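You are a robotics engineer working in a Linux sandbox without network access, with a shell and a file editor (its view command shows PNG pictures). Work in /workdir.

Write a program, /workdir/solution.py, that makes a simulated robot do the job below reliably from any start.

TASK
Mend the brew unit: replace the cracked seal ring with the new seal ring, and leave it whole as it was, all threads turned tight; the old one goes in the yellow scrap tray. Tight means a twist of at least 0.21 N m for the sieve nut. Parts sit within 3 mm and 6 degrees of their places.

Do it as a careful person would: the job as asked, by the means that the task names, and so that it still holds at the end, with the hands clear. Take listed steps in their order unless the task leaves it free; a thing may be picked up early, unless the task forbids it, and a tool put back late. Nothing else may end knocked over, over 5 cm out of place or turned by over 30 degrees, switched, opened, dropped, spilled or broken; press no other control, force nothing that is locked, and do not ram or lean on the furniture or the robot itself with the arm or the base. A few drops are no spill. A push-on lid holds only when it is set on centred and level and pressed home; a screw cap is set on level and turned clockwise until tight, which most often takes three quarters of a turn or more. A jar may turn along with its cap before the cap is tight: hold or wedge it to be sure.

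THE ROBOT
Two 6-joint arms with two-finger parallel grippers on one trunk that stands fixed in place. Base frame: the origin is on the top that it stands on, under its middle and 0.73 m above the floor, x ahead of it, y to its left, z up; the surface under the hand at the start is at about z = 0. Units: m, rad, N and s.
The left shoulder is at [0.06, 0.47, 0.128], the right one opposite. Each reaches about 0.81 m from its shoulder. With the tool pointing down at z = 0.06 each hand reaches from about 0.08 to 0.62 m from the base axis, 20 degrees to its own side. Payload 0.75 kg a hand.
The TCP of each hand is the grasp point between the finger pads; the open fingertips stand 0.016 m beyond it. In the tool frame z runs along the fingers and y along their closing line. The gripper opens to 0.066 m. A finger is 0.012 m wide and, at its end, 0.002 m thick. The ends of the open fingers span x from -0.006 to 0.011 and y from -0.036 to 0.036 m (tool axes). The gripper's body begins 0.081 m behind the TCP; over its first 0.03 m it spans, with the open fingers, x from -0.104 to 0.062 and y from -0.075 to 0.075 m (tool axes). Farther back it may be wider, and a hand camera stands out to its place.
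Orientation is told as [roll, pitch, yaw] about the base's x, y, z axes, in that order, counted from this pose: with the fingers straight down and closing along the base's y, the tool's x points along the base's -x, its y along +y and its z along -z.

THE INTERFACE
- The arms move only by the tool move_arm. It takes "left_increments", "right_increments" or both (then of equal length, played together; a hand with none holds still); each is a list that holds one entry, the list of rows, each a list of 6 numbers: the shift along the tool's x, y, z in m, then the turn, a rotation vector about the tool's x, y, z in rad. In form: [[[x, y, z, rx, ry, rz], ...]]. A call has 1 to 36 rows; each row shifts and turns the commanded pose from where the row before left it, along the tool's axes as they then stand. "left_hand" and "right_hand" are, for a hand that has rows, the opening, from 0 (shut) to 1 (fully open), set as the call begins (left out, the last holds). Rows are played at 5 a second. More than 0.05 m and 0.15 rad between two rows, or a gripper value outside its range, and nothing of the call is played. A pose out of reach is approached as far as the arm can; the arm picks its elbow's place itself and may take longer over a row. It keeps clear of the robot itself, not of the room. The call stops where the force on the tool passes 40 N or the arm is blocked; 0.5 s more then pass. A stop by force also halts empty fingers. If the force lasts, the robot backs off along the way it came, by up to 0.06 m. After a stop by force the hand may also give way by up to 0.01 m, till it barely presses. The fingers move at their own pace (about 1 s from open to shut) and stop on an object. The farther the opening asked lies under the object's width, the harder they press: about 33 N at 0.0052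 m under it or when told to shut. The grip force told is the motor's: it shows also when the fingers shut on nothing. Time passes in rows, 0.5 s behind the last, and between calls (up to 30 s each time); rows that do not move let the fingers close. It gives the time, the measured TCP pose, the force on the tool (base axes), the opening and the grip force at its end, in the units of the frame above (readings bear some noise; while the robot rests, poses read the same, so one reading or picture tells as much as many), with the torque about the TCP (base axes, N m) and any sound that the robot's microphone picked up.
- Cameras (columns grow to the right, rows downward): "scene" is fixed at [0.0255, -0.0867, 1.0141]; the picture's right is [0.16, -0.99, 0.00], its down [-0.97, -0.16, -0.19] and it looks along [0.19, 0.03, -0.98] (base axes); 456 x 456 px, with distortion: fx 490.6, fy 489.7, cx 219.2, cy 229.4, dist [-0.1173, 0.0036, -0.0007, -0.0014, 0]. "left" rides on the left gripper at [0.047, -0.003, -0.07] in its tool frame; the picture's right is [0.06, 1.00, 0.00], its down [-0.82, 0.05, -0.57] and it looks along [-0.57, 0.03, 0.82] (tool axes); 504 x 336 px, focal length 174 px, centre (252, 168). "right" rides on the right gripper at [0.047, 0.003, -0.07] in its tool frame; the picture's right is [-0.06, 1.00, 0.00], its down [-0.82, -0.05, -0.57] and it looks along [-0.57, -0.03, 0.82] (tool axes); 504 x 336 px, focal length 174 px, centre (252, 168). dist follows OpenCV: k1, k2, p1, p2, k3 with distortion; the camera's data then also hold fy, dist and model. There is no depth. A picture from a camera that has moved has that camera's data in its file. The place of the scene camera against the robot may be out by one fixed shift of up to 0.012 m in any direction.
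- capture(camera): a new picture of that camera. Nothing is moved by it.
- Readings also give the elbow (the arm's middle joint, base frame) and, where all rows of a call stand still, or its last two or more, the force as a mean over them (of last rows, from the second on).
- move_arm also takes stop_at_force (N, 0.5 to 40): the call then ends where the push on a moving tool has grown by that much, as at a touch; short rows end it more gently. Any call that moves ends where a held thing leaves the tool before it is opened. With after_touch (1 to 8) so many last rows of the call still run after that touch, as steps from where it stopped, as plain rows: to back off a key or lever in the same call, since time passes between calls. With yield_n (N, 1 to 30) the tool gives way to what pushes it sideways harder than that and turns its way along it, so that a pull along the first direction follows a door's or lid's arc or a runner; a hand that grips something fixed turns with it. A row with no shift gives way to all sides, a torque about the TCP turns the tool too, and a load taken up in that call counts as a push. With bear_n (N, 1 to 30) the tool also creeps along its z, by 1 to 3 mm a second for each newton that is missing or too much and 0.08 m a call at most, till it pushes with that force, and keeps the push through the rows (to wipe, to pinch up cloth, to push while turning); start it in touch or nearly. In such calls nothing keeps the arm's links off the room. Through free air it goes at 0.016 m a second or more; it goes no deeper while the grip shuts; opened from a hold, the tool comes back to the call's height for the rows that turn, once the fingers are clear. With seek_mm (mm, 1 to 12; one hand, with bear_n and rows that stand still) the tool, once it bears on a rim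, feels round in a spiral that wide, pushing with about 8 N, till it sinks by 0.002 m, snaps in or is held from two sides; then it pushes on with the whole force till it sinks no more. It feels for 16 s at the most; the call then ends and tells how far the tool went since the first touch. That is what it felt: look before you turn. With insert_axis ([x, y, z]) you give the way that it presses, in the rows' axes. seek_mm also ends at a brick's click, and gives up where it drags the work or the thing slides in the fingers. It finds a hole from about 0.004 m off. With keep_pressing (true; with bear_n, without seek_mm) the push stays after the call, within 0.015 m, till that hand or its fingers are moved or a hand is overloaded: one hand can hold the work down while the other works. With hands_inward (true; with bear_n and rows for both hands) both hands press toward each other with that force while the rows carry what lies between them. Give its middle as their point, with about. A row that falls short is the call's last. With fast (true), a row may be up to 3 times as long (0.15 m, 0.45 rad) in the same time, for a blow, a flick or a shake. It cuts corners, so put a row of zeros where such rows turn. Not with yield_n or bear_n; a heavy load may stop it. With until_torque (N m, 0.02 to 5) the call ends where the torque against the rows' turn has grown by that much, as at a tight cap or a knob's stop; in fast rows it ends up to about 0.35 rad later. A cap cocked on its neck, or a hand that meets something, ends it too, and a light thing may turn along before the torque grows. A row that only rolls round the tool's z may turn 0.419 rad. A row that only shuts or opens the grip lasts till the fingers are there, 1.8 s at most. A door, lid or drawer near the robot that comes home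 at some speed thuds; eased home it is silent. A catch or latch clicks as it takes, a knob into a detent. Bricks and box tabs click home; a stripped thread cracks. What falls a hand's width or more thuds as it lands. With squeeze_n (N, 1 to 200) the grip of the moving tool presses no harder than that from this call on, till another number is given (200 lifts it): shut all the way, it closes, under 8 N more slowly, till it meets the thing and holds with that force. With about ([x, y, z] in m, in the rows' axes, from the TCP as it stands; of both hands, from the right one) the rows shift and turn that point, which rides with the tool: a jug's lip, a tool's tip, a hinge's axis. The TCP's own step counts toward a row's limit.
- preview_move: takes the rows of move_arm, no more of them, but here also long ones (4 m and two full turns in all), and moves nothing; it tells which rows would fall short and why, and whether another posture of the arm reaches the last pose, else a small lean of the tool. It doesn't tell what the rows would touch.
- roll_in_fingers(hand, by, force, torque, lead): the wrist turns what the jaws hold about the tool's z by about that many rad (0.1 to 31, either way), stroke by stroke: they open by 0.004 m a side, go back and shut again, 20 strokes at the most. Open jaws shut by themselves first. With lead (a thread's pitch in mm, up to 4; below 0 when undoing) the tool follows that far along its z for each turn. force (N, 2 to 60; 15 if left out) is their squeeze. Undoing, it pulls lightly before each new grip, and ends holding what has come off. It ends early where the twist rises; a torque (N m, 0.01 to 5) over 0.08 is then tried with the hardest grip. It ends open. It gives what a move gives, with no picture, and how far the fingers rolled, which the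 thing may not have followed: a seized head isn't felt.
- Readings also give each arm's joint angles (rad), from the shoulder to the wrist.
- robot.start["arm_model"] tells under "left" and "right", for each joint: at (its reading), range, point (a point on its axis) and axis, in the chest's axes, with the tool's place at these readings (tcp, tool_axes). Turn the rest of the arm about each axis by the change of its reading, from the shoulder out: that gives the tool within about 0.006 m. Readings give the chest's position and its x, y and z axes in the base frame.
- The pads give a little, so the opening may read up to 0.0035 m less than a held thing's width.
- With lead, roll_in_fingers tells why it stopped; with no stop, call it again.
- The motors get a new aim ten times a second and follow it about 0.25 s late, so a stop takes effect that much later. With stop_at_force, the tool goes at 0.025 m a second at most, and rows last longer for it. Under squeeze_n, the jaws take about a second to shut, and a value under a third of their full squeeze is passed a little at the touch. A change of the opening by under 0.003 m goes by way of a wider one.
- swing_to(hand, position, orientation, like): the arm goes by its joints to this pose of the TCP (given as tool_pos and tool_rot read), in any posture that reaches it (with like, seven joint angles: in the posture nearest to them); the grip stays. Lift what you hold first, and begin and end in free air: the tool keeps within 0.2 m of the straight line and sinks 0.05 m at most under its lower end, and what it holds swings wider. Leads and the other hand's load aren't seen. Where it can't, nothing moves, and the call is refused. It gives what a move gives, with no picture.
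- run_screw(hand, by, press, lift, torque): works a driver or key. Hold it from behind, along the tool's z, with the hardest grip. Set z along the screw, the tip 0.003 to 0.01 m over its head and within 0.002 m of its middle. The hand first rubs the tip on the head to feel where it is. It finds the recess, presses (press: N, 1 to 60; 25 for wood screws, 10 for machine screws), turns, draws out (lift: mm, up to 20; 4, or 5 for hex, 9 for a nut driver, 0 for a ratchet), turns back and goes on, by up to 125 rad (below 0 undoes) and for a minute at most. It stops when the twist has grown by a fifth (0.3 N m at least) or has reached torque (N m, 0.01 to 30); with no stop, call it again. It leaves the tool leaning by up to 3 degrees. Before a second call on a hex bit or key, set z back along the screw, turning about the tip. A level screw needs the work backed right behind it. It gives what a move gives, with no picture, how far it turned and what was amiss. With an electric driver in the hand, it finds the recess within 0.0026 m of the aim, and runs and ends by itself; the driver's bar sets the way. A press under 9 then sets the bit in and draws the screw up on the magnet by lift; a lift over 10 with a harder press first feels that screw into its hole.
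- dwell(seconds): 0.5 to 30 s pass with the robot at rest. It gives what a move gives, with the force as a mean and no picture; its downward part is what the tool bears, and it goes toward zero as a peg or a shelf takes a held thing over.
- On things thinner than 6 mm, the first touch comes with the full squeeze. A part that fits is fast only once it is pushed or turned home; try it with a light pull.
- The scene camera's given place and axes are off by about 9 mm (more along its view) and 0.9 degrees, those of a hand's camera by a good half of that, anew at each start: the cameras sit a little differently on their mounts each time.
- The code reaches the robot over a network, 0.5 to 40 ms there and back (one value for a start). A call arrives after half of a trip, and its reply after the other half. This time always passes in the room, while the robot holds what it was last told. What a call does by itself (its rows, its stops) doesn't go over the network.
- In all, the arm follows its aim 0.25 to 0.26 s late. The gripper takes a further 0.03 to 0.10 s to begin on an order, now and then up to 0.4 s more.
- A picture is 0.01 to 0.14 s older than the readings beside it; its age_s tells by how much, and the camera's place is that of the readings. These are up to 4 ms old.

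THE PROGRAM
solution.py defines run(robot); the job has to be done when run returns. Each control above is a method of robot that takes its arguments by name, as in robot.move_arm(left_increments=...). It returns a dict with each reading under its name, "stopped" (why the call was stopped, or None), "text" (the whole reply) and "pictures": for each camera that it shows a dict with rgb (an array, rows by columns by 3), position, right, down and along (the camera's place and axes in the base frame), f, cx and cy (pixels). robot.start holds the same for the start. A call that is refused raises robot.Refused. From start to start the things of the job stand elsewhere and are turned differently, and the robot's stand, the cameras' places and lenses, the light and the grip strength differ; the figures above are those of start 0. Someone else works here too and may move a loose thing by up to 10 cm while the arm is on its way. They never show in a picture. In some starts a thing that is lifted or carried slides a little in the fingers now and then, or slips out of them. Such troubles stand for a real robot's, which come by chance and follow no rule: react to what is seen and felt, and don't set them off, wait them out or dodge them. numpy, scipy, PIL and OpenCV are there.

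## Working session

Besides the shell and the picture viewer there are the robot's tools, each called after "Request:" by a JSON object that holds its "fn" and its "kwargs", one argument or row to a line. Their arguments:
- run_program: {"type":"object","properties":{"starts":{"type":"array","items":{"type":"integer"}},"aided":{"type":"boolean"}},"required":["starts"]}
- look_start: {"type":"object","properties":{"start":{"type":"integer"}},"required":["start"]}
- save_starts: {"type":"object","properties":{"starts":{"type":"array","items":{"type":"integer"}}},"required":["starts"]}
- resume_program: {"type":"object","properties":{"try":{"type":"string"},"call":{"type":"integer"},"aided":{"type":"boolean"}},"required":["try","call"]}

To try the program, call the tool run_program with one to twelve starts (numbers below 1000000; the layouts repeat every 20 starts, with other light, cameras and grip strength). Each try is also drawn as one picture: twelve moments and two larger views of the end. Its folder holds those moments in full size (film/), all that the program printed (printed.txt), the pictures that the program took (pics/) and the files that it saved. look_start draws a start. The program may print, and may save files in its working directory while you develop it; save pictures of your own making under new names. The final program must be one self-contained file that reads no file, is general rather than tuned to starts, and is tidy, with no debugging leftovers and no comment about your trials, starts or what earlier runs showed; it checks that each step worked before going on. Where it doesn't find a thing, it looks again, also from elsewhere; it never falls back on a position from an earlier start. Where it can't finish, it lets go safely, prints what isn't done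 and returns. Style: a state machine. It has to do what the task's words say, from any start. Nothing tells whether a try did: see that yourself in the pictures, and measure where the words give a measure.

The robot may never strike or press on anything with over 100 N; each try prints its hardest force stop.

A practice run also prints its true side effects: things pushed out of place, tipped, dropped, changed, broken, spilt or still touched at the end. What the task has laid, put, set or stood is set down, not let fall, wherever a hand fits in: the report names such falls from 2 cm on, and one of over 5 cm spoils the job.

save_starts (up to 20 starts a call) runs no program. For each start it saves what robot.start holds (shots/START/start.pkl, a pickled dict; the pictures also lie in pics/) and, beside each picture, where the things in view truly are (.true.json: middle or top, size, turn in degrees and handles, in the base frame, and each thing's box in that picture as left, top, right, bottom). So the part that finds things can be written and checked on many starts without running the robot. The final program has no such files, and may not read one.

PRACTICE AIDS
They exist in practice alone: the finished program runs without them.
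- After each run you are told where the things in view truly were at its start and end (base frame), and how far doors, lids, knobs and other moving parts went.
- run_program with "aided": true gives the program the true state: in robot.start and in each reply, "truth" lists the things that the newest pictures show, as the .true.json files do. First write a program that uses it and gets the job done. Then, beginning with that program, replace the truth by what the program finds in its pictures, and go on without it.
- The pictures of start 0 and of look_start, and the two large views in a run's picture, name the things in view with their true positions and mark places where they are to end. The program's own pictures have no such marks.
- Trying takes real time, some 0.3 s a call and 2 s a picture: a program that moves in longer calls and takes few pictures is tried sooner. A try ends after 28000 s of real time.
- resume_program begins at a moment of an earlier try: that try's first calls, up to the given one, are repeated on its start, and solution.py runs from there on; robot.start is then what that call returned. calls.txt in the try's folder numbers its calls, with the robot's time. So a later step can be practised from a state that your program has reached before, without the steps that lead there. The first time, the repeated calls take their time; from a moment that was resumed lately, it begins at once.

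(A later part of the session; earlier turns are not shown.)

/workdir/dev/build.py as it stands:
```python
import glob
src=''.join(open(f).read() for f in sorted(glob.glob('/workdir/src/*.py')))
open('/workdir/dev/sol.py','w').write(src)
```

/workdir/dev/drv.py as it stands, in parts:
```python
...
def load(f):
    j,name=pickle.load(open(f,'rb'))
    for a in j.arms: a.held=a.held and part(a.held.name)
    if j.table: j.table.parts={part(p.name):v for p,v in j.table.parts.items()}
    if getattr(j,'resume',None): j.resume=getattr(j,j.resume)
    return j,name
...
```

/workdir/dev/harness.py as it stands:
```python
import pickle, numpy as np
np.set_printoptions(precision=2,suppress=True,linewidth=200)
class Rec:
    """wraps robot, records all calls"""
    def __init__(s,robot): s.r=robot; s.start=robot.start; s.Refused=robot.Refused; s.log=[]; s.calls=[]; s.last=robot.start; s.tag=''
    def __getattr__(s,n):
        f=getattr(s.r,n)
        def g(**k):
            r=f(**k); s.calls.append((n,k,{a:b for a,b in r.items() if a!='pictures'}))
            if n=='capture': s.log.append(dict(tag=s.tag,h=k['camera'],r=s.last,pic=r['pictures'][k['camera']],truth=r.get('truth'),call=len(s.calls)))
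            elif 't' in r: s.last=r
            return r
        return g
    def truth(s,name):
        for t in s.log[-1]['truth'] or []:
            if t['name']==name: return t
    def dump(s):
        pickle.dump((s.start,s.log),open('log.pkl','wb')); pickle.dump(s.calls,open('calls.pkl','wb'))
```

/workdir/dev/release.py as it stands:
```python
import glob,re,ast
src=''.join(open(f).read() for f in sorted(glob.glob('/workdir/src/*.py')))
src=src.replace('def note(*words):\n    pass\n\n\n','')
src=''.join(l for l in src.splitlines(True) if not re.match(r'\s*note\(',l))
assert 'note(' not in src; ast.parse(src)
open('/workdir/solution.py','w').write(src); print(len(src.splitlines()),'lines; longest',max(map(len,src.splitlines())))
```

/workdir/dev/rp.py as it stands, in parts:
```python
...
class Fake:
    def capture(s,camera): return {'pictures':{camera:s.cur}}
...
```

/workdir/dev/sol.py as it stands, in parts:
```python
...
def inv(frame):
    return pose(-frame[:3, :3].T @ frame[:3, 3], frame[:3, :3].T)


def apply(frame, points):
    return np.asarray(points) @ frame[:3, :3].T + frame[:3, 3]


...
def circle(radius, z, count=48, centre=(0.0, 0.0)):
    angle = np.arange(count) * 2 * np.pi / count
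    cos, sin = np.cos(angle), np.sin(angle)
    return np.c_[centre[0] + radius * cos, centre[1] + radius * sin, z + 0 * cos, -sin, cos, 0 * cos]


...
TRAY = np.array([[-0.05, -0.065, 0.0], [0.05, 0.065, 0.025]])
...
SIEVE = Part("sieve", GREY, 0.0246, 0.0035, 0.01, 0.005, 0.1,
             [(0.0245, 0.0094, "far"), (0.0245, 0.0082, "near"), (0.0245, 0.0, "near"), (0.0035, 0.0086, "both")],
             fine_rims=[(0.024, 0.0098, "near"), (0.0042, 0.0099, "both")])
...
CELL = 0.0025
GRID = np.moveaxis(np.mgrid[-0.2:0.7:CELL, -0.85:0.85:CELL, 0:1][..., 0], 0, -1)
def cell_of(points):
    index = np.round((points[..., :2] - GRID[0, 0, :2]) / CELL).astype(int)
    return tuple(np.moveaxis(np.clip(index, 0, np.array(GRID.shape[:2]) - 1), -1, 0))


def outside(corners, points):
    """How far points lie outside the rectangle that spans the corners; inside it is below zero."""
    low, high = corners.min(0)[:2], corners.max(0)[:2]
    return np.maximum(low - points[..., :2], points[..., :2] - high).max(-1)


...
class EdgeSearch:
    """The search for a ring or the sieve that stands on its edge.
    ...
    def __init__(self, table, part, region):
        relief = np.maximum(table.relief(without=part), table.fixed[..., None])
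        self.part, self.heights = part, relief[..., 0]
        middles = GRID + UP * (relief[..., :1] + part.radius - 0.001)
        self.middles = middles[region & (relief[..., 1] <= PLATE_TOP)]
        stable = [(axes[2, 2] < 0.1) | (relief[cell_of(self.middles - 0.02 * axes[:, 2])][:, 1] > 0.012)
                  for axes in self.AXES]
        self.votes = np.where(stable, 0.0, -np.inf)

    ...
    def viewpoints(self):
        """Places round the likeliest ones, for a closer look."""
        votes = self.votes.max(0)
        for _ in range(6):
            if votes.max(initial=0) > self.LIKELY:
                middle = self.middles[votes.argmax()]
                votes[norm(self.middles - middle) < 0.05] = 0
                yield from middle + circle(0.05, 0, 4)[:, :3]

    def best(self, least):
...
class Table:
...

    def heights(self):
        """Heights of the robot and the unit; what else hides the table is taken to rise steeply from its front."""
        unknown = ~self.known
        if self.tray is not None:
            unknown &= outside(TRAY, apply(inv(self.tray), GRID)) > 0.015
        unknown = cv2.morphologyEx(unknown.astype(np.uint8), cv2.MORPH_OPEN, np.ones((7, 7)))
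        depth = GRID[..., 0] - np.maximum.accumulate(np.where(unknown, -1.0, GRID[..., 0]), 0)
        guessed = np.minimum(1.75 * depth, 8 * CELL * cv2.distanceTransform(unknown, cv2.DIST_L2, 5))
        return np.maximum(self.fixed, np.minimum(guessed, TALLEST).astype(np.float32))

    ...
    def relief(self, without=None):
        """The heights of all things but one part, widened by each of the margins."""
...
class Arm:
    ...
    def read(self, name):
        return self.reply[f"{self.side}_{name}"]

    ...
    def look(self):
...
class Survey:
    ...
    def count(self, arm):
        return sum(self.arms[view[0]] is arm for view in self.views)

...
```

```bash
cd /workdir; ls runs/049_start103 runs/050_start70; cat dev/drv.py; for d in runs/049* runs/050*; do echo == $d; f=$(ls $d/*log* $d/files/*log* 2>/dev/null | head -1); grep -n "edge\|nowhere\|INJECT" $f | head -40; done
```

```text
runs/049_start103:
calls.pkl
calls.txt
film
film.png
log.pkl
notes.txt
pics
printed.txt
solution.py
state_0.pkl
state_10.pkl
state_16.pkl
state_20.pkl
state_209.pkl
state_231.pkl
state_286.pkl
state_300.pkl
state_55.pkl
state_59.pkl
state_6.pkl
state_85.pkl
state_89.pkl

runs/050_start70:
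calls.pkl
calls.txt
film
film.png
log.pkl
notes.txt
pics
printed.txt
solution.py
state_0.pkl
state_104.pkl
state_13.pkl
state_20.pkl
state_79.pkl
state_87.pkl
import sol,pickle,numpy as np,traceback,time
from harness import Rec
np.set_printoptions(precision=1,suppress=True,linewidth=200)
N={'new seal ring':'new','shower sieve':'sieve','sieve nut':'nut','cracked seal ring':'old','scrap tray':'tray'}
import copyreg
def part(name): return {p.name:p for p in (sol.OLD_RING,sol.NEW_RING,sol.SIEVE,sol.NUT)}[name]
copyreg.pickle(sol.Part,lambda p:(part,(p.name,)))
def load(f):
    j,name=pickle.load(open(f,'rb'))
    for a in j.arms: a.held=a.held and part(a.held.name)
    if j.table: j.table.parts={part(p.name):v for p,v in j.table.parts.items()}
    if getattr(j,'resume',None): j.resume=getattr(j,j.resume)
    return j,name
def run(robot,resume=None,fn=None):
    R=Rec(robot); out=open('notes.txt','w'); last={}; J=[None]
    def note(*w):
        ch=[]
        for l in R.log[note.n:]:
            for t in l['truth'] or []:
                if t['name'] in N:
                    v=(*[round(x*1000) for x in t['centre']],t['tilt'])
                    if last.get(t['name'])!=v: ch=[c for c in ch if not c.startswith(N[t['name']])]+[f"{N[t['name']]}{v}"]
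                    last[t['name']]=v
        note.n=len(R.log)
        print(f"c{len(R.calls)} p{len(R.log)-1} t{R.last['t']:.0f}",*[round(float(x),2) if isinstance(x,float) else x for x in w],'|' if ch else '',*ch,file=out,flush=True)
        if w[0]=='STATE':
            R.tag=w[1]; j=J[0]
            for a in j.arms: a.robot=None
            keep=j.pictures,j.resume; j.pictures=[]; j.resume=j.resume and j.resume.__name__
            pickle.dump((j,w[1]),open(f'state_{len(R.calls)}.pkl','wb')); j.pictures,j.resume=keep
            for a in j.arms: a.robot=R
    note.n=0; sol.note=note
    try:
        if resume:
            j,name=load(resume); J[0]=j
            for a in j.arms: a.robot=R
            if fn: fn(j,R,note)
            else: j.work(getattr(j,name),(sol.Trouble,R.Refused))
        else:
            J[0]=j=sol.Job(R); j.work(j.find_unit,(sol.Trouble,R.Refused))
        note('END')
    except Exception as e:
        note('EXC',traceback.format_exc()[-700:]); print('EXC',repr(e))
    finally: R.dump()
== runs/049_start103
== runs/050_start64
== runs/050_start66
== runs/050_start67
== runs/050_start70
== runs/050_start71
== runs/050_start72
== runs/050_start73
== runs/050_start74grep: runs/049_start103/log.pkl: binary file matches
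grep: runs/050_start64/log.pkl: binary file matches
grep: runs/050_start66/log.pkl: binary file matches
grep: runs/050_start67/log.pkl: binary file matches
grep: runs/050_start70/log.pkl: binary file matches
grep: runs/050_start71/log.pkl: binary file matches
grep: runs/050_start72/log.pkl: binary file matches
grep: runs/050_start73/log.pkl: binary file matches
grep: runs/050_start74/log.pkl: binary file matches
```

```bash
cd /workdir; for d in runs/049* runs/050*; do echo == $d; grep -B1 -A1 " edge " $d/notes.txt | cut -c1-150 | head -14; done
```

```text
== runs/049_start103
c0 p-1 t309 STATE seat_sieve 
c6 p2 t325 edge 0.91 [280.  152.5  27.6] [17.8 89.5 40.8] | new(309, 90, 96, 0) sieve(288, 147, 28, 115) nut(305, 229, 8, 0) old(322, -271, 8, 0) tray
c6 p2 t325 pick sieve left [280.  152.5   0. ] [0.2 0.9 0.4] -1.76 0.0 -0.02 
--
c12 p3 t338 lying sieve [165.  222.5] 0.0 [  0.   0. 100.] 
c16 p5 t356 edge 0.97 [277.5 152.5  27.6] [17.8 89.5 40.8] 
c16 p5 t356 pick sieve left [277.5 152.5   0. ] [0.2 0.9 0.4] 1.33 0.0 -0.02 
--
c22 p6 t365 lying sieve [220. 195.] 0.0 [ -0.   0. 100.] 
c26 p8 t376 edge 1.05 [280.  152.5  27.6] [ 0.  91.3 40.8] 
c26 p8 t376 pick sieve left [280.  152.5   0. ] [0.  0.9 0.4] -1.56 -0.1 0.0 
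c32 p11 t386 edge 1.48 [277.5 147.5  23.6] [ 0.  91.3 40.8] 
c32 p11 t386 pick sieve left [277.5 147.5   0. ] [0.  0.9 0.4] -1.47 -0.2 0.0 
c38 p14 t393 edge 0.84 [277.5 147.5  23.6] [  0.  100.    0.1] 
== runs/050_start64
c312 p73 t659 lying sieve [422.5 580. ] -0.11 [60.  47.  64.8] 
c312 p73 t659 edge 0.83 [390.  522.5  23.6] [-98.1  19.5   0.1] 
c312 p73 t659 FOUND 4 False 
c312 p73 t659 pick sieve left [390.  522.5   0. ] [-1.   0.2  0. ] 2.76 0.1 0.01 
c318 p76 t673 edge 1.07 [390.  525.   23.6] [-98.1  19.5   0.1] 
c320 p76 t676 grasp sieve [-0.4 -0.6  0.1] 
--
c668 p224 t1721 lying sieve [447.5  37.5] 0.38 [  0.2  -0.1 100. ] 
c668 p224 t1721 edge 0.86 [440.   42.5  23.6] [-83.1  55.6   0.1] 
c668 p224 t1721 pick sieve left [440.   42.5   0. ] [-0.8  0.6  0. ] -0.54 0.0 -0.02 
--
c788 p275 t2051 lying sieve [212.5 232.5] 0.0 [ -0.   0. 100.] 
c788 p275 t2051 edge 0.8 [440.   42.5  23.6] [-83.1  55.6   0.1] 
c788 p275 t2051 pick sieve left [440.   42.5   0. ] [-0.8  0.6  0. ] -0.54 0.0 -0.02 
== runs/050_start66
c354 p116 t898 lying sieve [145.  422.5] 0.0 [ -0.  -0. 100.] 
c363 p120 t930 edge 0.82 [57.5  2.5 23.6] [34.9 84.3 40.8] 
c363 p120 t930 pick sieve left [57.5  2.5  0. ] [0.3 0.8 0.4] -1.97 0.0 -0.02 
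== runs/050_start67
c469 p145 t1060 lying sieve [300. 190.] 0.26 [  0.  -0. 100.] 
c485 p152 t1102 edge 0.83 [62.5  2.5 23.6] [64.5 64.5 40.8] 
c485 p152 t1102 pick sieve left [62.5  2.5  0. ] [0.6 0.6 0.4] -2.36 0.0 -0.02 
--
c635 p215 t1541 lying sieve [255.    2.5] 0.37 [  0.1   0.  100. ] 
c637 p216 t1549 edge 0.83 [60.   2.5 23.6] [83.1 55.6  0.1] 
c637 p216 t1549 pick sieve left [60.   2.5  0. ] [0.8 0.6 0. ] -2.57 0.0 -0.02 
== runs/050_start70
c195 p42 t379 lying sieve [165.   97.5] 0.43 [63.  33.6 70. ] 
c201 p44 t400 edge 0.83 [235.  405.   23.6] [  0.  100.    0.1] 
c201 p44 t400 FOUND 4 False 
c201 p44 t400 pick sieve left [235. 405.   0.] [0. 1. 0.] 1.55 -0.2 0.01 
c207 p47 t413 edge 0.54 [245.  412.5  23.6] [-55.6  83.1   0.1] 
c207 p47 t413 pick sieve left [245.  412.5   0. ] [-0.6  0.8  0. ] -1.0 0.0 0.02 
c213 p50 t424 edge 0.63 [240.  425.   23.6] [-98.1  19.5   0.1] 
c213 p50 t424 pick sieve left [240. 425.   0.] [-1.   0.2  0. ] -0.24 0.0 0.03 
c219 p53 t432 edge 0.87 [240.  425.   23.6] [-98.1  19.5   0.1] 
c221 p53 t436 grasp sieve [-0.3 -0.8  0.3] 
== runs/050_start71
c340 p74 t684 lying sieve [275. 190.] 0.0 [  0.   0. 100.] 
c340 p74 t684 edge 1.08 [327.5 470.   23.6] [-19.5  98.1   0.1] 
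c340 p74 t684 FOUND 7 False 
c340 p74 t684 pick sieve left [327.5 470.    0. ] [-0.2  1.   0. ] -1.4 0.0 0.04 
c346 p77 t695 edge 1.06 [330.  472.5  23.6] [-38.3  92.4   0.1] 
c348 p77 t698 grasp sieve [ 0.6  0.1 -0.1] 
== runs/050_start72
c384 p111 t893 lying sieve [ 85. 105.] 0.0 [ -0.  -0. 100.] 
c384 p111 t893 edge 0.9 [ 12.5 -65.   23.6] [100.    0.    0.1] 
c384 p111 t893 pick sieve right [ 12.5 -65.    0. ] [1. 0. 0.] -0.02 0.0 -0.02 
== runs/050_start73
== runs/050_start74
c158 p41 t347 lying sieve [517.5 -45. ] 0.0 [  0.1  -0.  100. ] 
c163 p43 t365 edge 0.89 [265.   87.5  27.6] [-64.5  64.5  40.8] 
c163 p43 t365 FOUND 1 False 
--
c206 p60 t493 lying sieve [ 82.5 -95. ] 0.0 [ -0.   0. 100.] 
c206 p60 t493 edge 0.91 [265.   92.5  27.6] [-75.9 -50.7  40.8] 
c206 p60 t493 pick sieve left [265.   92.5   0. ] [-0.8 -0.5  0.4] 0.63 0.0 -0.02 
--
c255 p80 t621 lying sieve [270.  142.5] 0.41 [76.8  0.7 64. ] 
c259 p82 t630 edge 0.86 [265.   47.5  27.6] [-84.3  34.9  40.8] 
c259 p82 t630 pick sieve left [265.   47.5   0. ] [-0.8  0.3  0.4] -0.41 0.0 -0.02 
--
c372 p129 t960 lying sieve [157.5 262.5] 0.0 [ -0.   0. 100.] 
c381 p133 t997 edge 0.82 [265.   92.5  27.6] [-75.9 -50.7  40.8] 
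```

```bash
cd /workdir/dev; cat ed.py; python3 - <<'E'
import re
p='/workdir/src/c_things.py'; s=open(p).read()
def sub(a,b):
    global s
    assert s.count(a)==1,a
    s=s.replace(a,b)
sub('''    def heights(self):
        """Heights of the robot and the unit; what else hides the table is taken to rise steeply from its front."""
        unknown = ~self.known
        if self.tray is not None:
            unknown &= outside(TRAY, apply(inv(self.tray), GRID)) > 0.015
        unknown = cv2.morphologyEx(unknown.astype(np.uint8), cv2.MORPH_OPEN, np.ones((7, 7)))
''','''    def unknown(self):
        """Where things of unknown shape hide the table."""
        unknown = ~self.known
        if self.tray is not None:
            unknown &= outside(TRAY, apply(inv(self.tray), GRID)) > 0.015
        return cv2.morphologyEx(unknown.astype(np.uint8), cv2.MORPH_OPEN, np.ones((7, 7)))

    def heights(self):
        """Heights of the robot and the unit; what else hides the table is taken to rise steeply from its front."""
        unknown = self.unknown()
''')
sub('''        self.part, self.heights = part, relief[..., 0]
''','''        self.part, self.heights = part, relief[..., 0]
        self.in_the_open = cv2.distanceTransform(1 - table.unknown(), cv2.DIST_L2, 5) * CELL > 0.12
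''')
sub('''        """Places round the likeliest ones, for a closer look."""''','''        """Places in the open round the likeliest ones, for a closer look."""''')
sub('''                yield from middle + circle(0.05, 0, 4)[:, :3]
''','''                places = middle + circle(0.05, 0, 4)[:, :3]
                yield from places[self.in_the_open[cell_of(places)]]
''')
open(p,'w').write(s)
E
python3 build.py; cat > t35.py <<'E'
import drv,sol,glob,numpy as np,cv2
from sol import *
ims=[]
for d in ['050_start66','050_start70','050_start64','050_start74']:
    f=sorted(glob.glob(f'/workdir/runs/{d}/state_*.pkl'),key=lambda f:int(f.split('_')[-1][:-4]))[-1]
    j,_=drv.load(f)
    e=EdgeSearch(j.table,SIEVE,True)
    h=np.clip(j.table.heights()/0.25,0,1)
    im=np.dstack([h*255,np.maximum(h*255,e.in_the_open*120),h*255]).astype(np.uint8)[::-1,::-1]
    ims.append(im); print(d,e.in_the_open[cell_of(np.array([[.43,.355,0],[.235,.355,0]]))])
cv2.imwrite('/workdir/v/open.png',np.vstack([np.hstack(ims[:2]),np.hstack(ims[2:])]))
E
python3 t35.py
```

```text
def sub(f,a,b):
    f='/workdir/src/'+f; s=open(f).read(); assert s.count(a)==1,(f,a,s.count(a)); open(f,'w').write(s.replace(a,b))
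def span(f,a,b,new):
    f='/workdir/src/'+f; s=open(f).read(); assert s.count(a)==1,(f,a,s.count(a)); i=s.index(a); k=s.index(b,i+1); open(f,'w').write(s[:i]+new+s[k:])
050_start66 [False  True]
050_start70 [False False]
050_start64 [False  True]
050_start74 [False  True]
```

View /workdir/v/open.png

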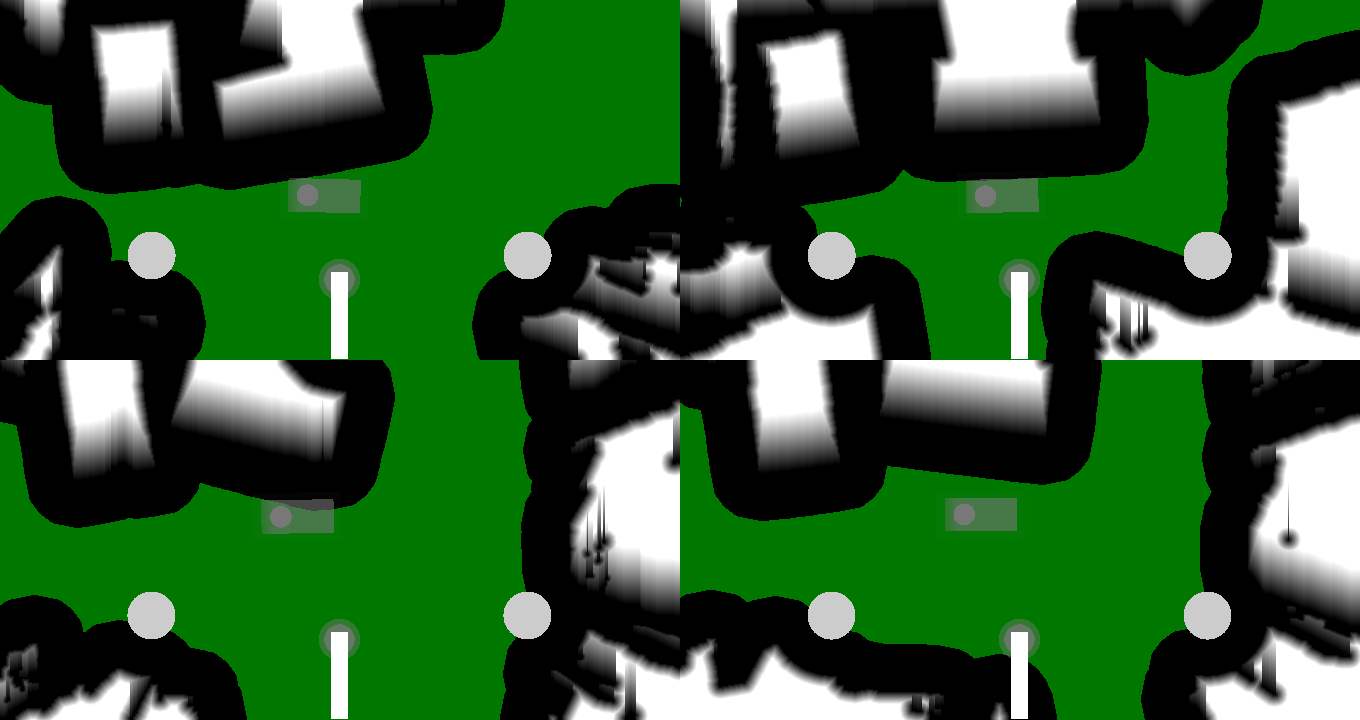

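```bash
cd /workdir/dev; python3 - <<'E'
from ed import *
sub('c_things.py','* CELL > 0.12','* CELL > 0.1')
E
python3 build.py; python3 release.py; python3 -m pyflakes ../solution.py 2>&1 | head; md5sum ../solution.py; cp ../solution.py keep/solution_051.py; cp -r ../src keep/src_051; cat res.py
```

```text
1726 lines; longest 120
python3.13: No module named pyflakes
ea147a78eab51e4333abc231dc5a4357  ../solution.py
import sys; sys.path.insert(0,'/workdir/dev')
import drv,sol,numpy as np
from sol import *
def resume(robot,state,first):
    def fn(j,R,note):
        j.table.fixed=Table(j.survey.unit,[a.chain.shoulder for a in j.arms]).fixed
        for a in j.arms: a.take(robot.dwell(seconds=0.5)); a.aim=a.q; a.lean=np.zeros(6); a.held=None
        R.last=a.reply
        j.table.parts.pop(SIEVE,None); j.stack.pop(SIEVE,None); j.lost_at=j.worker.tool[:3,3]; j.table.refuted=[]
        j.work(getattr(j,first),(Trouble,R.Refused))
    drv.run(robot,state,fn)
```

Request:
{"fn": "run_program", "kwargs": {
  "starts": [122,123,124,125,126,127,128,129,130,131]
}}

```text
start 122: the program ran to its end; ended at 489 s after 283 calls; force stops 0; side effects: none; picture: runs/051_start122/film.png
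truly, at the start (base frame, m): new seal ring middle [0.211, -0.063, 0.004], turned -75.0 degrees; shower sieve middle [0.31, 0.14, 0.105], turned -90.0 degrees; sieve nut middle [0.31, 0.14, 0.118], turned -90.0 degrees; cracked seal ring middle [0.31, 0.14, 0.096], turned -90.0 degrees; yellow scrap tray top [0.406, -0.112, 0.004], turned -101.0 degrees; scrap tray middle [0.406, -0.112, 0.013], turned -101.0 degrees; leaflet middle [0.614, 0.04, 0.133], turned -82.0 degrees
truly, at the end (base frame, m): new seal ring middle [0.31, 0.14, 0.096], turned -88.0 degrees; shower sieve middle [0.31, 0.14, 0.105], turned -84.0 degrees; sieve nut middle [0.31, 0.14, 0.118], turned -16.0 degrees; cracked seal ring middle [0.405, -0.115, 0.008], turned -86.0 degrees; yellow scrap tray top [0.406, -0.112, 0.004], turned -101.0 degrees; scrap tray middle [0.406, -0.112, 0.013], turned -101.0 degrees
seat_sieve: the sieve does not go on
The brew unit is mended.

start 123: the program ran to its end; ended at 528 s after 302 calls; force stops 0; side effects: none; picture: runs/051_start123/film.png
truly, at the start (base frame, m): new seal ring middle [0.16, -0.044, 0.004], turned 22.0 degrees; shower sieve middle [0.31, 0.09, 0.105], turned -90.0 degrees; sieve nut middle [0.31, 0.09, 0.118], turned -90.0 degrees; cracked seal ring middle [0.31, 0.09, 0.096], turned -90.0 degrees; yellow scrap tray top [0.323, -0.271, 0.004], turned -78.0 degrees; scrap tray middle [0.323, -0.271, 0.013], turned -78.0 degrees; leaflet middle [0.611, 0.132, 0.133], turned -96.0 degrees
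truly, at the end (base frame, m): new seal ring middle [0.31, 0.089, 0.096], turned 22.0 degrees; shower sieve middle [0.31, 0.09, 0.105], turned -90.0 degrees; sieve nut middle [0.31, 0.09, 0.118], turned 5.0 degrees; cracked seal ring middle [0.32, -0.271, 0.008], turned -98.0 degrees; yellow scrap tray top [0.325, -0.27, 0.004], turned -79.0 degrees; scrap tray middle [0.325, -0.27, 0.013], turned -79.0 degrees
The brew unit is mended.

start 124: the program ran to its end; ended at 489 s after 279 calls; force stops 0; side effects: none; picture: runs/051_start124/film.png
truly, at the start (base frame, m): new seal ring middle [0.158, -0.167, 0.004], turned 19.0 degrees; shower sieve middle [0.31, 0.14, 0.105], turned -90.0 degrees; sieve nut middle [0.31, 0.14, 0.118], turned -90.0 degrees; cracked seal ring middle [0.31, 0.14, 0.096], turned -90.0 degrees; yellow scrap tray top [0.379, -0.155, 0.004], turned -69.0 degrees; leaflet middle [0.574, 0.193, 0.133], turned -105.0 degrees; scrap tray middle [0.379, -0.155, 0.013], turned -69.0 degrees
truly, at the end (base frame, m): new seal ring middle [0.31, 0.14, 0.096], turned 19.0 degrees; shower sieve middle [0.309, 0.14, 0.105], turned -91.0 degrees; sieve nut middle [0.31, 0.14, 0.118], turned -6.0 degrees; cracked seal ring middle [0.38, -0.157, 0.008], turned -94.0 degrees; yellow scrap tray top [0.379, -0.155, 0.004], turned -69.0 degrees; scrap tray middle [0.379, -0.155, 0.013], turned -69.0 degrees; leaflet middle [0.574, 0.193, 0.133], turned -105.0 degrees
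The brew unit is mended.

start 125: the program ran to its end; ended at 569 s after 317 calls; force stops 0; side effects: none; picture: runs/051_start125/film.png
truly, at the start (base frame, m): new seal ring middle [0.026, -0.26, 0.004], turned -112.0 degrees; shower sieve middle [0.16, 0.09, 0.105], turned -90.0 degrees; sieve nut middle [0.16, 0.09, 0.118], turned -90.0 degrees; cracked seal ring middle [0.16, 0.09, 0.096], turned -90.0 degrees; yellow scrap tray top [0.211, -0.247, 0.004], turned -87.0 degrees; notepad middle [0.42, 0.52, 0.004], turned -83.0 degrees; scrap tray middle [0.211, -0.247, 0.013], turned -87.0 degrees; leaflet middle [0.35, 0.158, 0.133], turned -86.0 degrees
truly, at the end (base frame, m): new seal ring middle [0.16, 0.09, 0.096], turned -79.0 degrees; shower sieve middle [0.16, 0.09, 0.105], turned -90.0 degrees; sieve nut middle [0.16, 0.09, 0.118], turned 21.0 degrees; cracked seal ring middle [0.212, -0.249, 0.008], turned -119.0 degrees; yellow scrap tray top [0.211, -0.247, 0.004], turned -87.0 degrees; leaflet middle [0.35, 0.158, 0.133], turned -86.0 degrees; scrap tray middle [0.211, -0.247, 0.013], turned -87.0 degrees; notepad middle [0.42, 0.52, 0.004], turned -83.0 degrees
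seat_new_ring: the new ring lies askew in the hand
run_nut_down: the nut is not on the stud
The brew unit is mended.

start 126: the program ran to its end; ended at 508 s after 275 calls; force stops 0; side effects: none; picture: runs/051_start126/film.png
truly, at the start (base frame, m): new seal ring middle [0.118, 0.15, 0.004], turned -132.0 degrees; shower sieve middle [0.21, 0.09, 0.105], turned -90.0 degrees; sieve nut middle [0.21, 0.09, 0.118], turned -90.0 degrees; cracked seal ring middle [0.21, 0.09, 0.096], turned -90.0 degrees; yellow scrap tray top [0.097, -0.171, 0.004], turned -53.0 degrees; leaflet middle [0.447, 0.122, 0.133], turned -74.0 degrees; scrap tray middle [0.097, -0.171, 0.013], turned -53.0 degrees
truly, at the end (base frame, m): new seal ring middle [0.21, 0.09, 0.096], turned 79.0 degrees; shower sieve middle [0.211, 0.09, 0.105], turned -89.0 degrees; sieve nut middle [0.21, 0.09, 0.118], turned 19.0 degrees; cracked seal ring middle [0.094, -0.174, 0.008], turned -82.0 degrees; yellow scrap tray top [0.097, -0.171, 0.004], turned -53.0 degrees; scrap tray middle [0.097, -0.171, 0.013], turned -53.0 degrees; leaflet middle [0.447, 0.122, 0.133], turned -74.0 degrees; notepad middle [0.47, 0.52, 0.004], turned -83.0 degrees
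The brew unit is mended.

start 127: the program ran to its end; ended at 470 s after 268 calls; force stops 0; side effects: none; picture: runs/051_start127/film.png
truly, at the start (base frame, m): new seal ring middle [0.138, 0.153, 0.004], turned 7.0 degrees; shower sieve middle [0.26, 0.14, 0.105], turned -90.0 degrees; sieve nut middle [0.26, 0.14, 0.118], turned -90.0 degrees; cracked seal ring middle [0.26, 0.14, 0.096], turned -90.0 degrees; yellow scrap tray top [0.367, -0.182, 0.004], turned -62.0 degrees; leaflet middle [0.46, 0.184, 0.133], turned -96.0 degrees; scrap tray middle [0.367, -0.182, 0.013], turned -62.0 degrees; notepad middle [0.52, 0.57, 0.004], turned -83.0 degrees
truly, at the end (base frame, m): new seal ring middle [0.26, 0.14, 0.096], turned -169.0 degrees; shower sieve middle [0.26, 0.14, 0.105], turned -91.0 degrees; sieve nut middle [0.26, 0.14, 0.118], turned 13.0 degrees; cracked seal ring middle [0.366, -0.181, 0.008], turned -90.0 degrees; yellow scrap tray top [0.367, -0.182, 0.004], turned -62.0 degrees; leaflet middle [0.46, 0.184, 0.133], turned -96.0 degrees; scrap tray middle [0.367, -0.182, 0.013], turned -62.0 degrees
The brew unit is mended.

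start 128: the program ran to its end; ended at 495 s after 279 calls; force stops 0; side effects: none; picture: runs/051_start128/film.png
truly, at the start (base frame, m): new seal ring middle [0.16, -0.091, 0.004], turned -34.0 degrees; shower sieve middle [0.31, 0.14, 0.105], turned -90.0 degrees; sieve nut middle [0.31, 0.14, 0.118], turned -90.0 degrees; cracked seal ring middle [0.31, 0.14, 0.096], turned -90.0 degrees; yellow scrap tray top [0.398, -0.08, 0.004], turned -89.0 degrees; scrap tray middle [0.398, -0.08, 0.013], turned -89.0 degrees; leaflet middle [0.641, 0.208, 0.133], turned -87.0 degrees
truly, at the end (base frame, m): new seal ring middle [0.31, 0.14, 0.096], turned -34.0 degrees; shower sieve middle [0.31, 0.141, 0.105], turned -99.0 degrees; sieve nut middle [0.31, 0.14, 0.118], turned 8.0 degrees; cracked seal ring middle [0.398, -0.082, 0.008], turned -88.0 degrees; yellow scrap tray top [0.398, -0.079, 0.004], turned -89.0 degrees; scrap tray middle [0.398, -0.079, 0.013], turned -89.0 degrees
The brew unit is mended.

start 129: the program ran to its end; ended at 500 s after 276 calls; force stops 0; side effects: none; picture: runs/051_start129/film.png
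truly, at the start (base frame, m): new seal ring middle [0.123, -0.057, 0.004], turned 64.0 degrees; shower sieve middle [0.21, 0.14, 0.105], turned -90.0 degrees; sieve nut middle [0.21, 0.14, 0.118], turned -90.0 degrees; cracked seal ring middle [0.21, 0.14, 0.096], turned -90.0 degrees; yellow scrap tray top [0.324, -0.118, 0.004], turned -5.0 degrees; leaflet middle [0.447, 0.176, 0.133], turned -90.0 degrees; scrap tray middle [0.324, -0.118, 0.013], turned -5.0 degrees; notepad middle [0.47, 0.57, 0.004], turned -83.0 degrees
truly, at the end (base frame, m): new seal ring middle [0.21, 0.14, 0.096], turned 56.0 degrees; shower sieve middle [0.21, 0.14, 0.105], turned -68.0 degrees; sieve nut middle [0.21, 0.14, 0.118], turned -87.0 degrees; cracked seal ring middle [0.325, -0.121, 0.008], turned -24.0 degrees; yellow scrap tray top [0.324, -0.118, 0.004], turned -5.0 degrees; leaflet middle [0.447, 0.176, 0.133], turned -90.0 degrees; scrap tray middle [0.324, -0.118, 0.013], turned -5.0 degrees
The brew unit is mended.

start 130: the program ran to its end; ended at 548 s after 319 calls; force stops 0; side effects: none; picture: runs/051_start130/film.png
truly, at the start (base frame, m): new seal ring middle [0.141, -0.158, 0.004], turned 25.0 degrees; shower sieve middle [0.21, 0.09, 0.105], turned -90.0 degrees; sieve nut middle [0.21, 0.09, 0.118], turned -90.0 degrees; cracked seal ring middle [0.21, 0.09, 0.096], turned -90.0 degrees; yellow scrap tray top [0.268, -0.225, 0.004], turned -109.0 degrees; leaflet middle [0.46, 0.01, 0.133], turned -88.0 degrees; scrap tray middle [0.268, -0.225, 0.013], turned -109.0 degrees
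truly, at the end (base frame, m): new seal ring middle [0.209, 0.09, 0.096], turned 22.0 degrees; shower sieve middle [0.21, 0.091, 0.105], turned 74.0 degrees; sieve nut middle [0.21, 0.09, 0.118], turned 10.0 degrees; cracked seal ring middle [0.268, -0.226, 0.008], turned -94.0 degrees; yellow scrap tray top [0.268, -0.224, 0.004], turned -109.0 degrees; scrap tray middle [0.268, -0.224, 0.013], turned -109.0 degrees; notepad middle [0.47, 0.52, 0.004], turned -83.0 degrees; leaflet middle [0.46, 0.01, 0.133], turned -88.0 degrees
seat_sieve: the sieve is not in the hand
The brew unit is mended.

start 131: the program ran to its end; ended at 510 s after 299 calls; force stops 0; side effects: none; picture: runs/051_start131/film.png
truly, at the start (base frame, m): new seal ring middle [0.218, -0.059, 0.004], turned -147.0 degrees; shower sieve middle [0.31, 0.14, 0.105], turned -90.0 degrees; sieve nut middle [0.31, 0.14, 0.118], turned -90.0 degrees; cracked seal ring middle [0.31, 0.14, 0.096], turned -90.0 degrees; yellow scrap tray top [0.418, -0.158, 0.004], turned -93.0 degrees; scrap tray middle [0.418, -0.158, 0.013], turned -93.0 degrees; leaflet middle [0.562, 0.146, 0.133], turned -86.0 degrees
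truly, at the end (base frame, m): new seal ring middle [0.31, 0.14, 0.096], turned -152.0 degrees; shower sieve middle [0.31, 0.139, 0.105], turned -91.0 degrees; sieve nut middle [0.31, 0.14, 0.118], turned 1.0 degrees; cracked seal ring middle [0.415, -0.158, 0.008], turned -83.0 degrees; yellow scrap tray top [0.418, -0.158, 0.004], turned -93.0 degrees; scrap tray middle [0.418, -0.158, 0.013], turned -93.0 degrees; leaflet middle [0.562, 0.146, 0.133], turned -86.0 degrees
The brew unit is mended.
```

```bash
cd /workdir; ls runs/051_start129; cat runs/051_start129/printed.txt; tail -45 runs/051_start129/calls.txt | cut -c1-220; echo; tail -30 runs/051_start128/calls.txt | cut -c1-220
```

```text
calls.txt
film
film.png
pics
printed.txt
solution.py
The brew unit is mended.
232 429.1 s move_arm
233 432.5 s move_arm
234 434.2 s move_arm
235 435.5 s move_arm
236 439.2 s move_arm
237 440.8 s move_arm
238 444.1 s move_arm
239 445.4 s move_arm
240 447.1 s move_arm
241 448.4 s move_arm
242 457.0 s move_arm
243 457.9 s move_arm
244 461.2 s move_arm
245 463.0 s move_arm
246 464.3 s move_arm
247 465.7 s move_arm
248 467.0 s move_arm
249 468.5 s move_arm
250 470.7 s move_arm
251 470.7 s capture
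252 472.8 s move_arm
253 472.8 s capture
254 473.7 s move_arm
255 475.7 s move_arm
256 477.0 s move_arm
257 478.4 s move_arm
258 479.7 s move_arm
259 481.0 s move_arm
260 481.9 s move_arm
261 482.8 s move_arm
262 483.7 s move_arm
263 484.6 s move_arm
264 485.5 s move_arm
265 486.5 s move_arm
266 487.4 s move_arm
267 488.3 s move_arm
268 489.2 s move_arm
269 490.1 s move_arm
270 491.4 s move_arm
271 492.7 s move_arm
272 494.9 s move_arm
273 494.9 s capture
274 499.8 s move_arm
275 499.8 s capture
276 500.2 s capture

250 446.0 s move_arm
251 447.4 s move_arm
252 451.1 s move_arm
253 452.0 s move_arm
254 455.3 s move_arm
255 457.1 s move_arm
256 458.9 s move_arm
257 467.7 s move_arm
258 469.1 s move_arm
259 471.2 s move_arm
260 473.4 s move_arm
261 473.4 s capture
262 475.4 s move_arm
263 475.4 s capture
264 476.4 s move_arm
265 478.3 s move_arm
266 479.6 s move_arm
267 480.9 s move_arm
268 481.9 s move_arm
269 482.8 s move_arm
270 483.7 s move_arm
271 484.6 s move_arm
272 485.6 s move_arm
273 486.9 s move_arm
274 488.0 s move_arm
275 490.2 s move_arm
276 490.2 s capture
277 495.0 s move_arm
278 495.1 s capture
279 495.5 s capture
```

View /workdir/runs/051_start129/film.png

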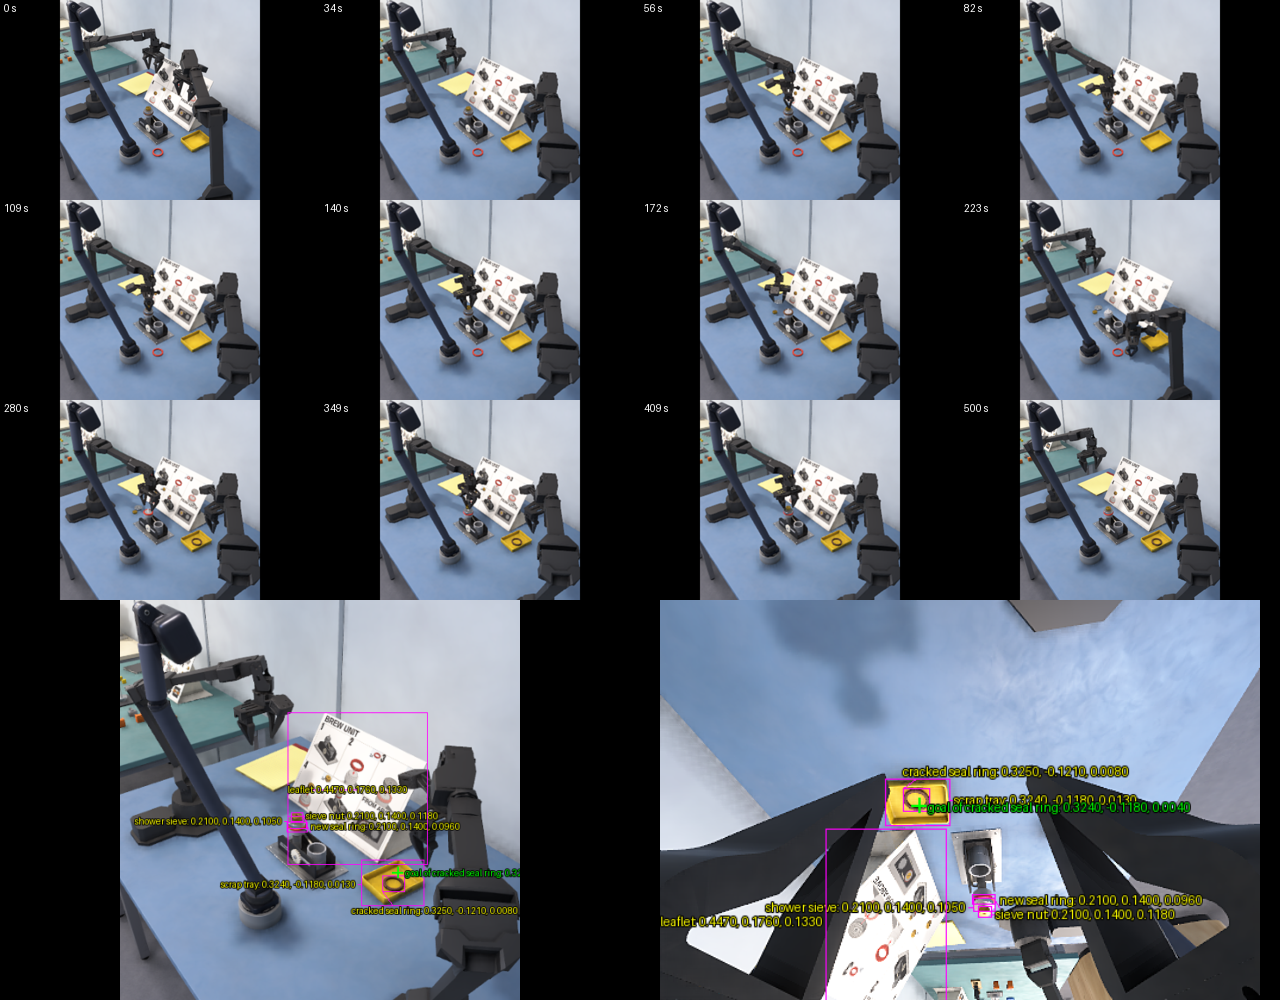

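```bash
cd /workdir; cat > solution.py <<'E'
def nut(robot):
    r=robot.capture(camera='left')
    return [(t.get('turn'),t['centre']) for t in r.get('truth') or [] if t['name']=='sieve nut']
def run(robot):
    s=robot.start
    print('start',s['left_wrist_torque'],s['left_width'],s['left_joint angles'][-1],nut(robot))
    for k in range(16):
        r=robot.move_arm(left_increments=[[[0,0,0,0,0,-0.06],[0]*6]])
        print(k,r['left_wrist_torque'][2],r['left_joint angles'][-1],nut(robot))
E
grep -h " tight " runs/04[0-4]*/notes.txt | cut -c1-140 | tail -30
```

```text
c282 p47 t501 tight -0.03 [ 0. 44.] 
c284 p47 t503 TROUBLE the nut does not get tight 
c298 p48 t519 tight 0.01 [ 0. 40. 39.] 
c331 p51 t607 tight -0.03 [ 0. 24. 25. 27. 38. 36.] 
c299 p49 t508 tight 0.01 [ 0. 19. 27. 32. 28. 33. 39. 43.] 
c320 p51 t532 tight 0.01 [ 0. 20. -5. 25. 33. 43.] 
c292 p46 t509 tight -0.01 [ 0. 37. 40.] 
c282 p46 t490 tight 0.0 [ 0. 30. 36. 35.] 
c280 p45 t495 tight 0.03 [ 0. 29. 27. 20.  4. 13. 27. 36. 40.] 
c484 p116 t947 tight 0.03 [ 0. 41. 40.] 
c371 p60 t687 tight 0.03 [ 0. 23. 33. 33. 36. 41.] 
c301 p53 t518 tight -0.02 [ 0. 35. 39.] 
c283 p45 t493 tight 0.03 [ 0. 30. 27. 24. 20. 10. 27. 34. 39. 38.] 
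c304 p50 t520 tight 0.04 [ 0. 32. 32. 35. 39.] 
c255 p43 t458 tight 0.04 [ 0. 33. 29. 37. 39.] 
c348 p51 t623 tight -0.01 [ 0. 34. 29. 38. 41.] 
c353 p59 t589 tight -0.03 [ 0. 34. 32. 38. 43.] 
c300 p48 t530 tight 0.01 [ 0. 12. 17. 22. 34. 36. 38.] 
c249 p42 t471 tight 0.08 [ 0. 27. 23. 14.  7. 19. 25. 32. 33. 37. 41.] 
c274 p45 t518 tight 0.02 [ 0. 27. 32. 36. 39.] 
c268 p44 t464 tight 0.02 [ 0. 35. 34. 35. 33. 25. 23. 22.  1. 24. 32. 40. 43.] 
c257 p43 t482 tight 0.02 [ 0. 37. 45.] 
c289 p46 t514 tight 0.02 [ 0. 39. 32. 30. 24. 20.  8. 23. 38. 40.] 
c297 p51 t512 tight -0.01 [ 0. 18. 12. 26. 24. 37. 38.] 
c273 p46 t479 tight -0.03 [ 0. 14. 26. 32. 34. 36. 35.] 
c268 p44 t467 tight 0.09 [ 0. -6.  9. 17. 22. 24. 28. 33. 36. 37.] 
c253 p44 t460 tight 0.05 [ 0.  4. 18. 33. 29. 39. 42.] 
c262 p43 t464 tight -0.01 [ 0. 39. 37.] 
c264 p45 t476 tight -0.02 [ 0. 35. 36.] 
c294 p51 t509 tight 0.0 [ 0. 27. 35. 35.] 
```

Request:
{"fn": "resume_program", "kwargs": {
  "try": "051_start129",
  "call": 269,
  "aided": true
}}

```text
start 129: the program ran to its end; ended at 505 s after 33 calls; force stops 0; side effects: brew nut is still touched; picture: runs/052_start129/film.png
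truly, at the start (base frame, m): new seal ring middle [0.123, -0.057, 0.004], turned 64.0 degrees; shower sieve middle [0.21, 0.14, 0.105], turned -90.0 degrees; sieve nut middle [0.21, 0.14, 0.118], turned -90.0 degrees; cracked seal ring middle [0.21, 0.14, 0.096], turned -90.0 degrees; yellow scrap tray top [0.324, -0.118, 0.004], turned -5.0 degrees; leaflet middle [0.447, 0.176, 0.133], turned -90.0 degrees; scrap tray middle [0.324, -0.118, 0.013], turned -5.0 degrees; notepad middle [0.47, 0.57, 0.004], turned -83.0 degrees
truly, at the end (base frame, m): new seal ring middle [0.21, 0.14, 0.096], turned 56.0 degrees; shower sieve middle [0.21, 0.14, 0.105], turned -68.0 degrees; sieve nut middle [0.21, 0.14, 0.118], turned -36.0 degrees; cracked seal ring middle [0.325, -0.121, 0.008], turned -24.0 degrees; yellow scrap tray top [0.324, -0.118, 0.004], turned -5.0 degrees; leaflet middle [0.447, 0.176, 0.133], turned -90.0 degrees; scrap tray middle [0.324, -0.118, 0.013], turned -5.0 degrees
start [-0.24, -0.07, 0.38] 0.0254 0.227 [(None, [0.21, 0.14, 0.118])]
0 -0.18 0.225 [(None, [0.21, 0.14, 0.118])]
1 -0.28 0.269 [(None, [0.21, 0.14, 0.118])]
2 -0.24 0.333 [(None, [0.21, 0.14, 0.118])]
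3 -0.2 0.401 [(None, [0.21, 0.14, 0.118])]
4 -0.17 0.464 [(None, [0.21, 0.14, 0.118])]
5 -0.12 0.527 [(None, [0.21, 0.14, 0.118])]
6 -0.15 0.592 [(None, [0.21, 0.14, 0.118])]
7 -0.1 0.649 [(None, [0.21, 0.14, 0.118])]
8 -0.12 0.71 [(None, [0.21, 0.14, 0.118])]
9 -0.11 0.768 [(None, [0.21, 0.14, 0.118])]
10 -0.09 0.831 [(None, [0.21, 0.14, 0.118])]
11 -0.1 0.89 [(None, [0.21, 0.14, 0.118])]
12 -0.06 0.949 [(None, [0.21, 0.14, 0.118])]
13 -0.1 1.012 [(None, [0.21, 0.14, 0.118])]
14 -0.09 1.075 [(None, [0.21, 0.14, 0.118])]
15 -0.05 1.134 [(None, [0.21, 0.14, 0.118])]
```

```bash
cd /workdir; cp solution.py dev/probe_nut.py; cp dev/keep/solution_051.py solution.py; md5sum solution.py
```

```text
ea147a78eab51e4333abc231dc5a4357  solution.py
```

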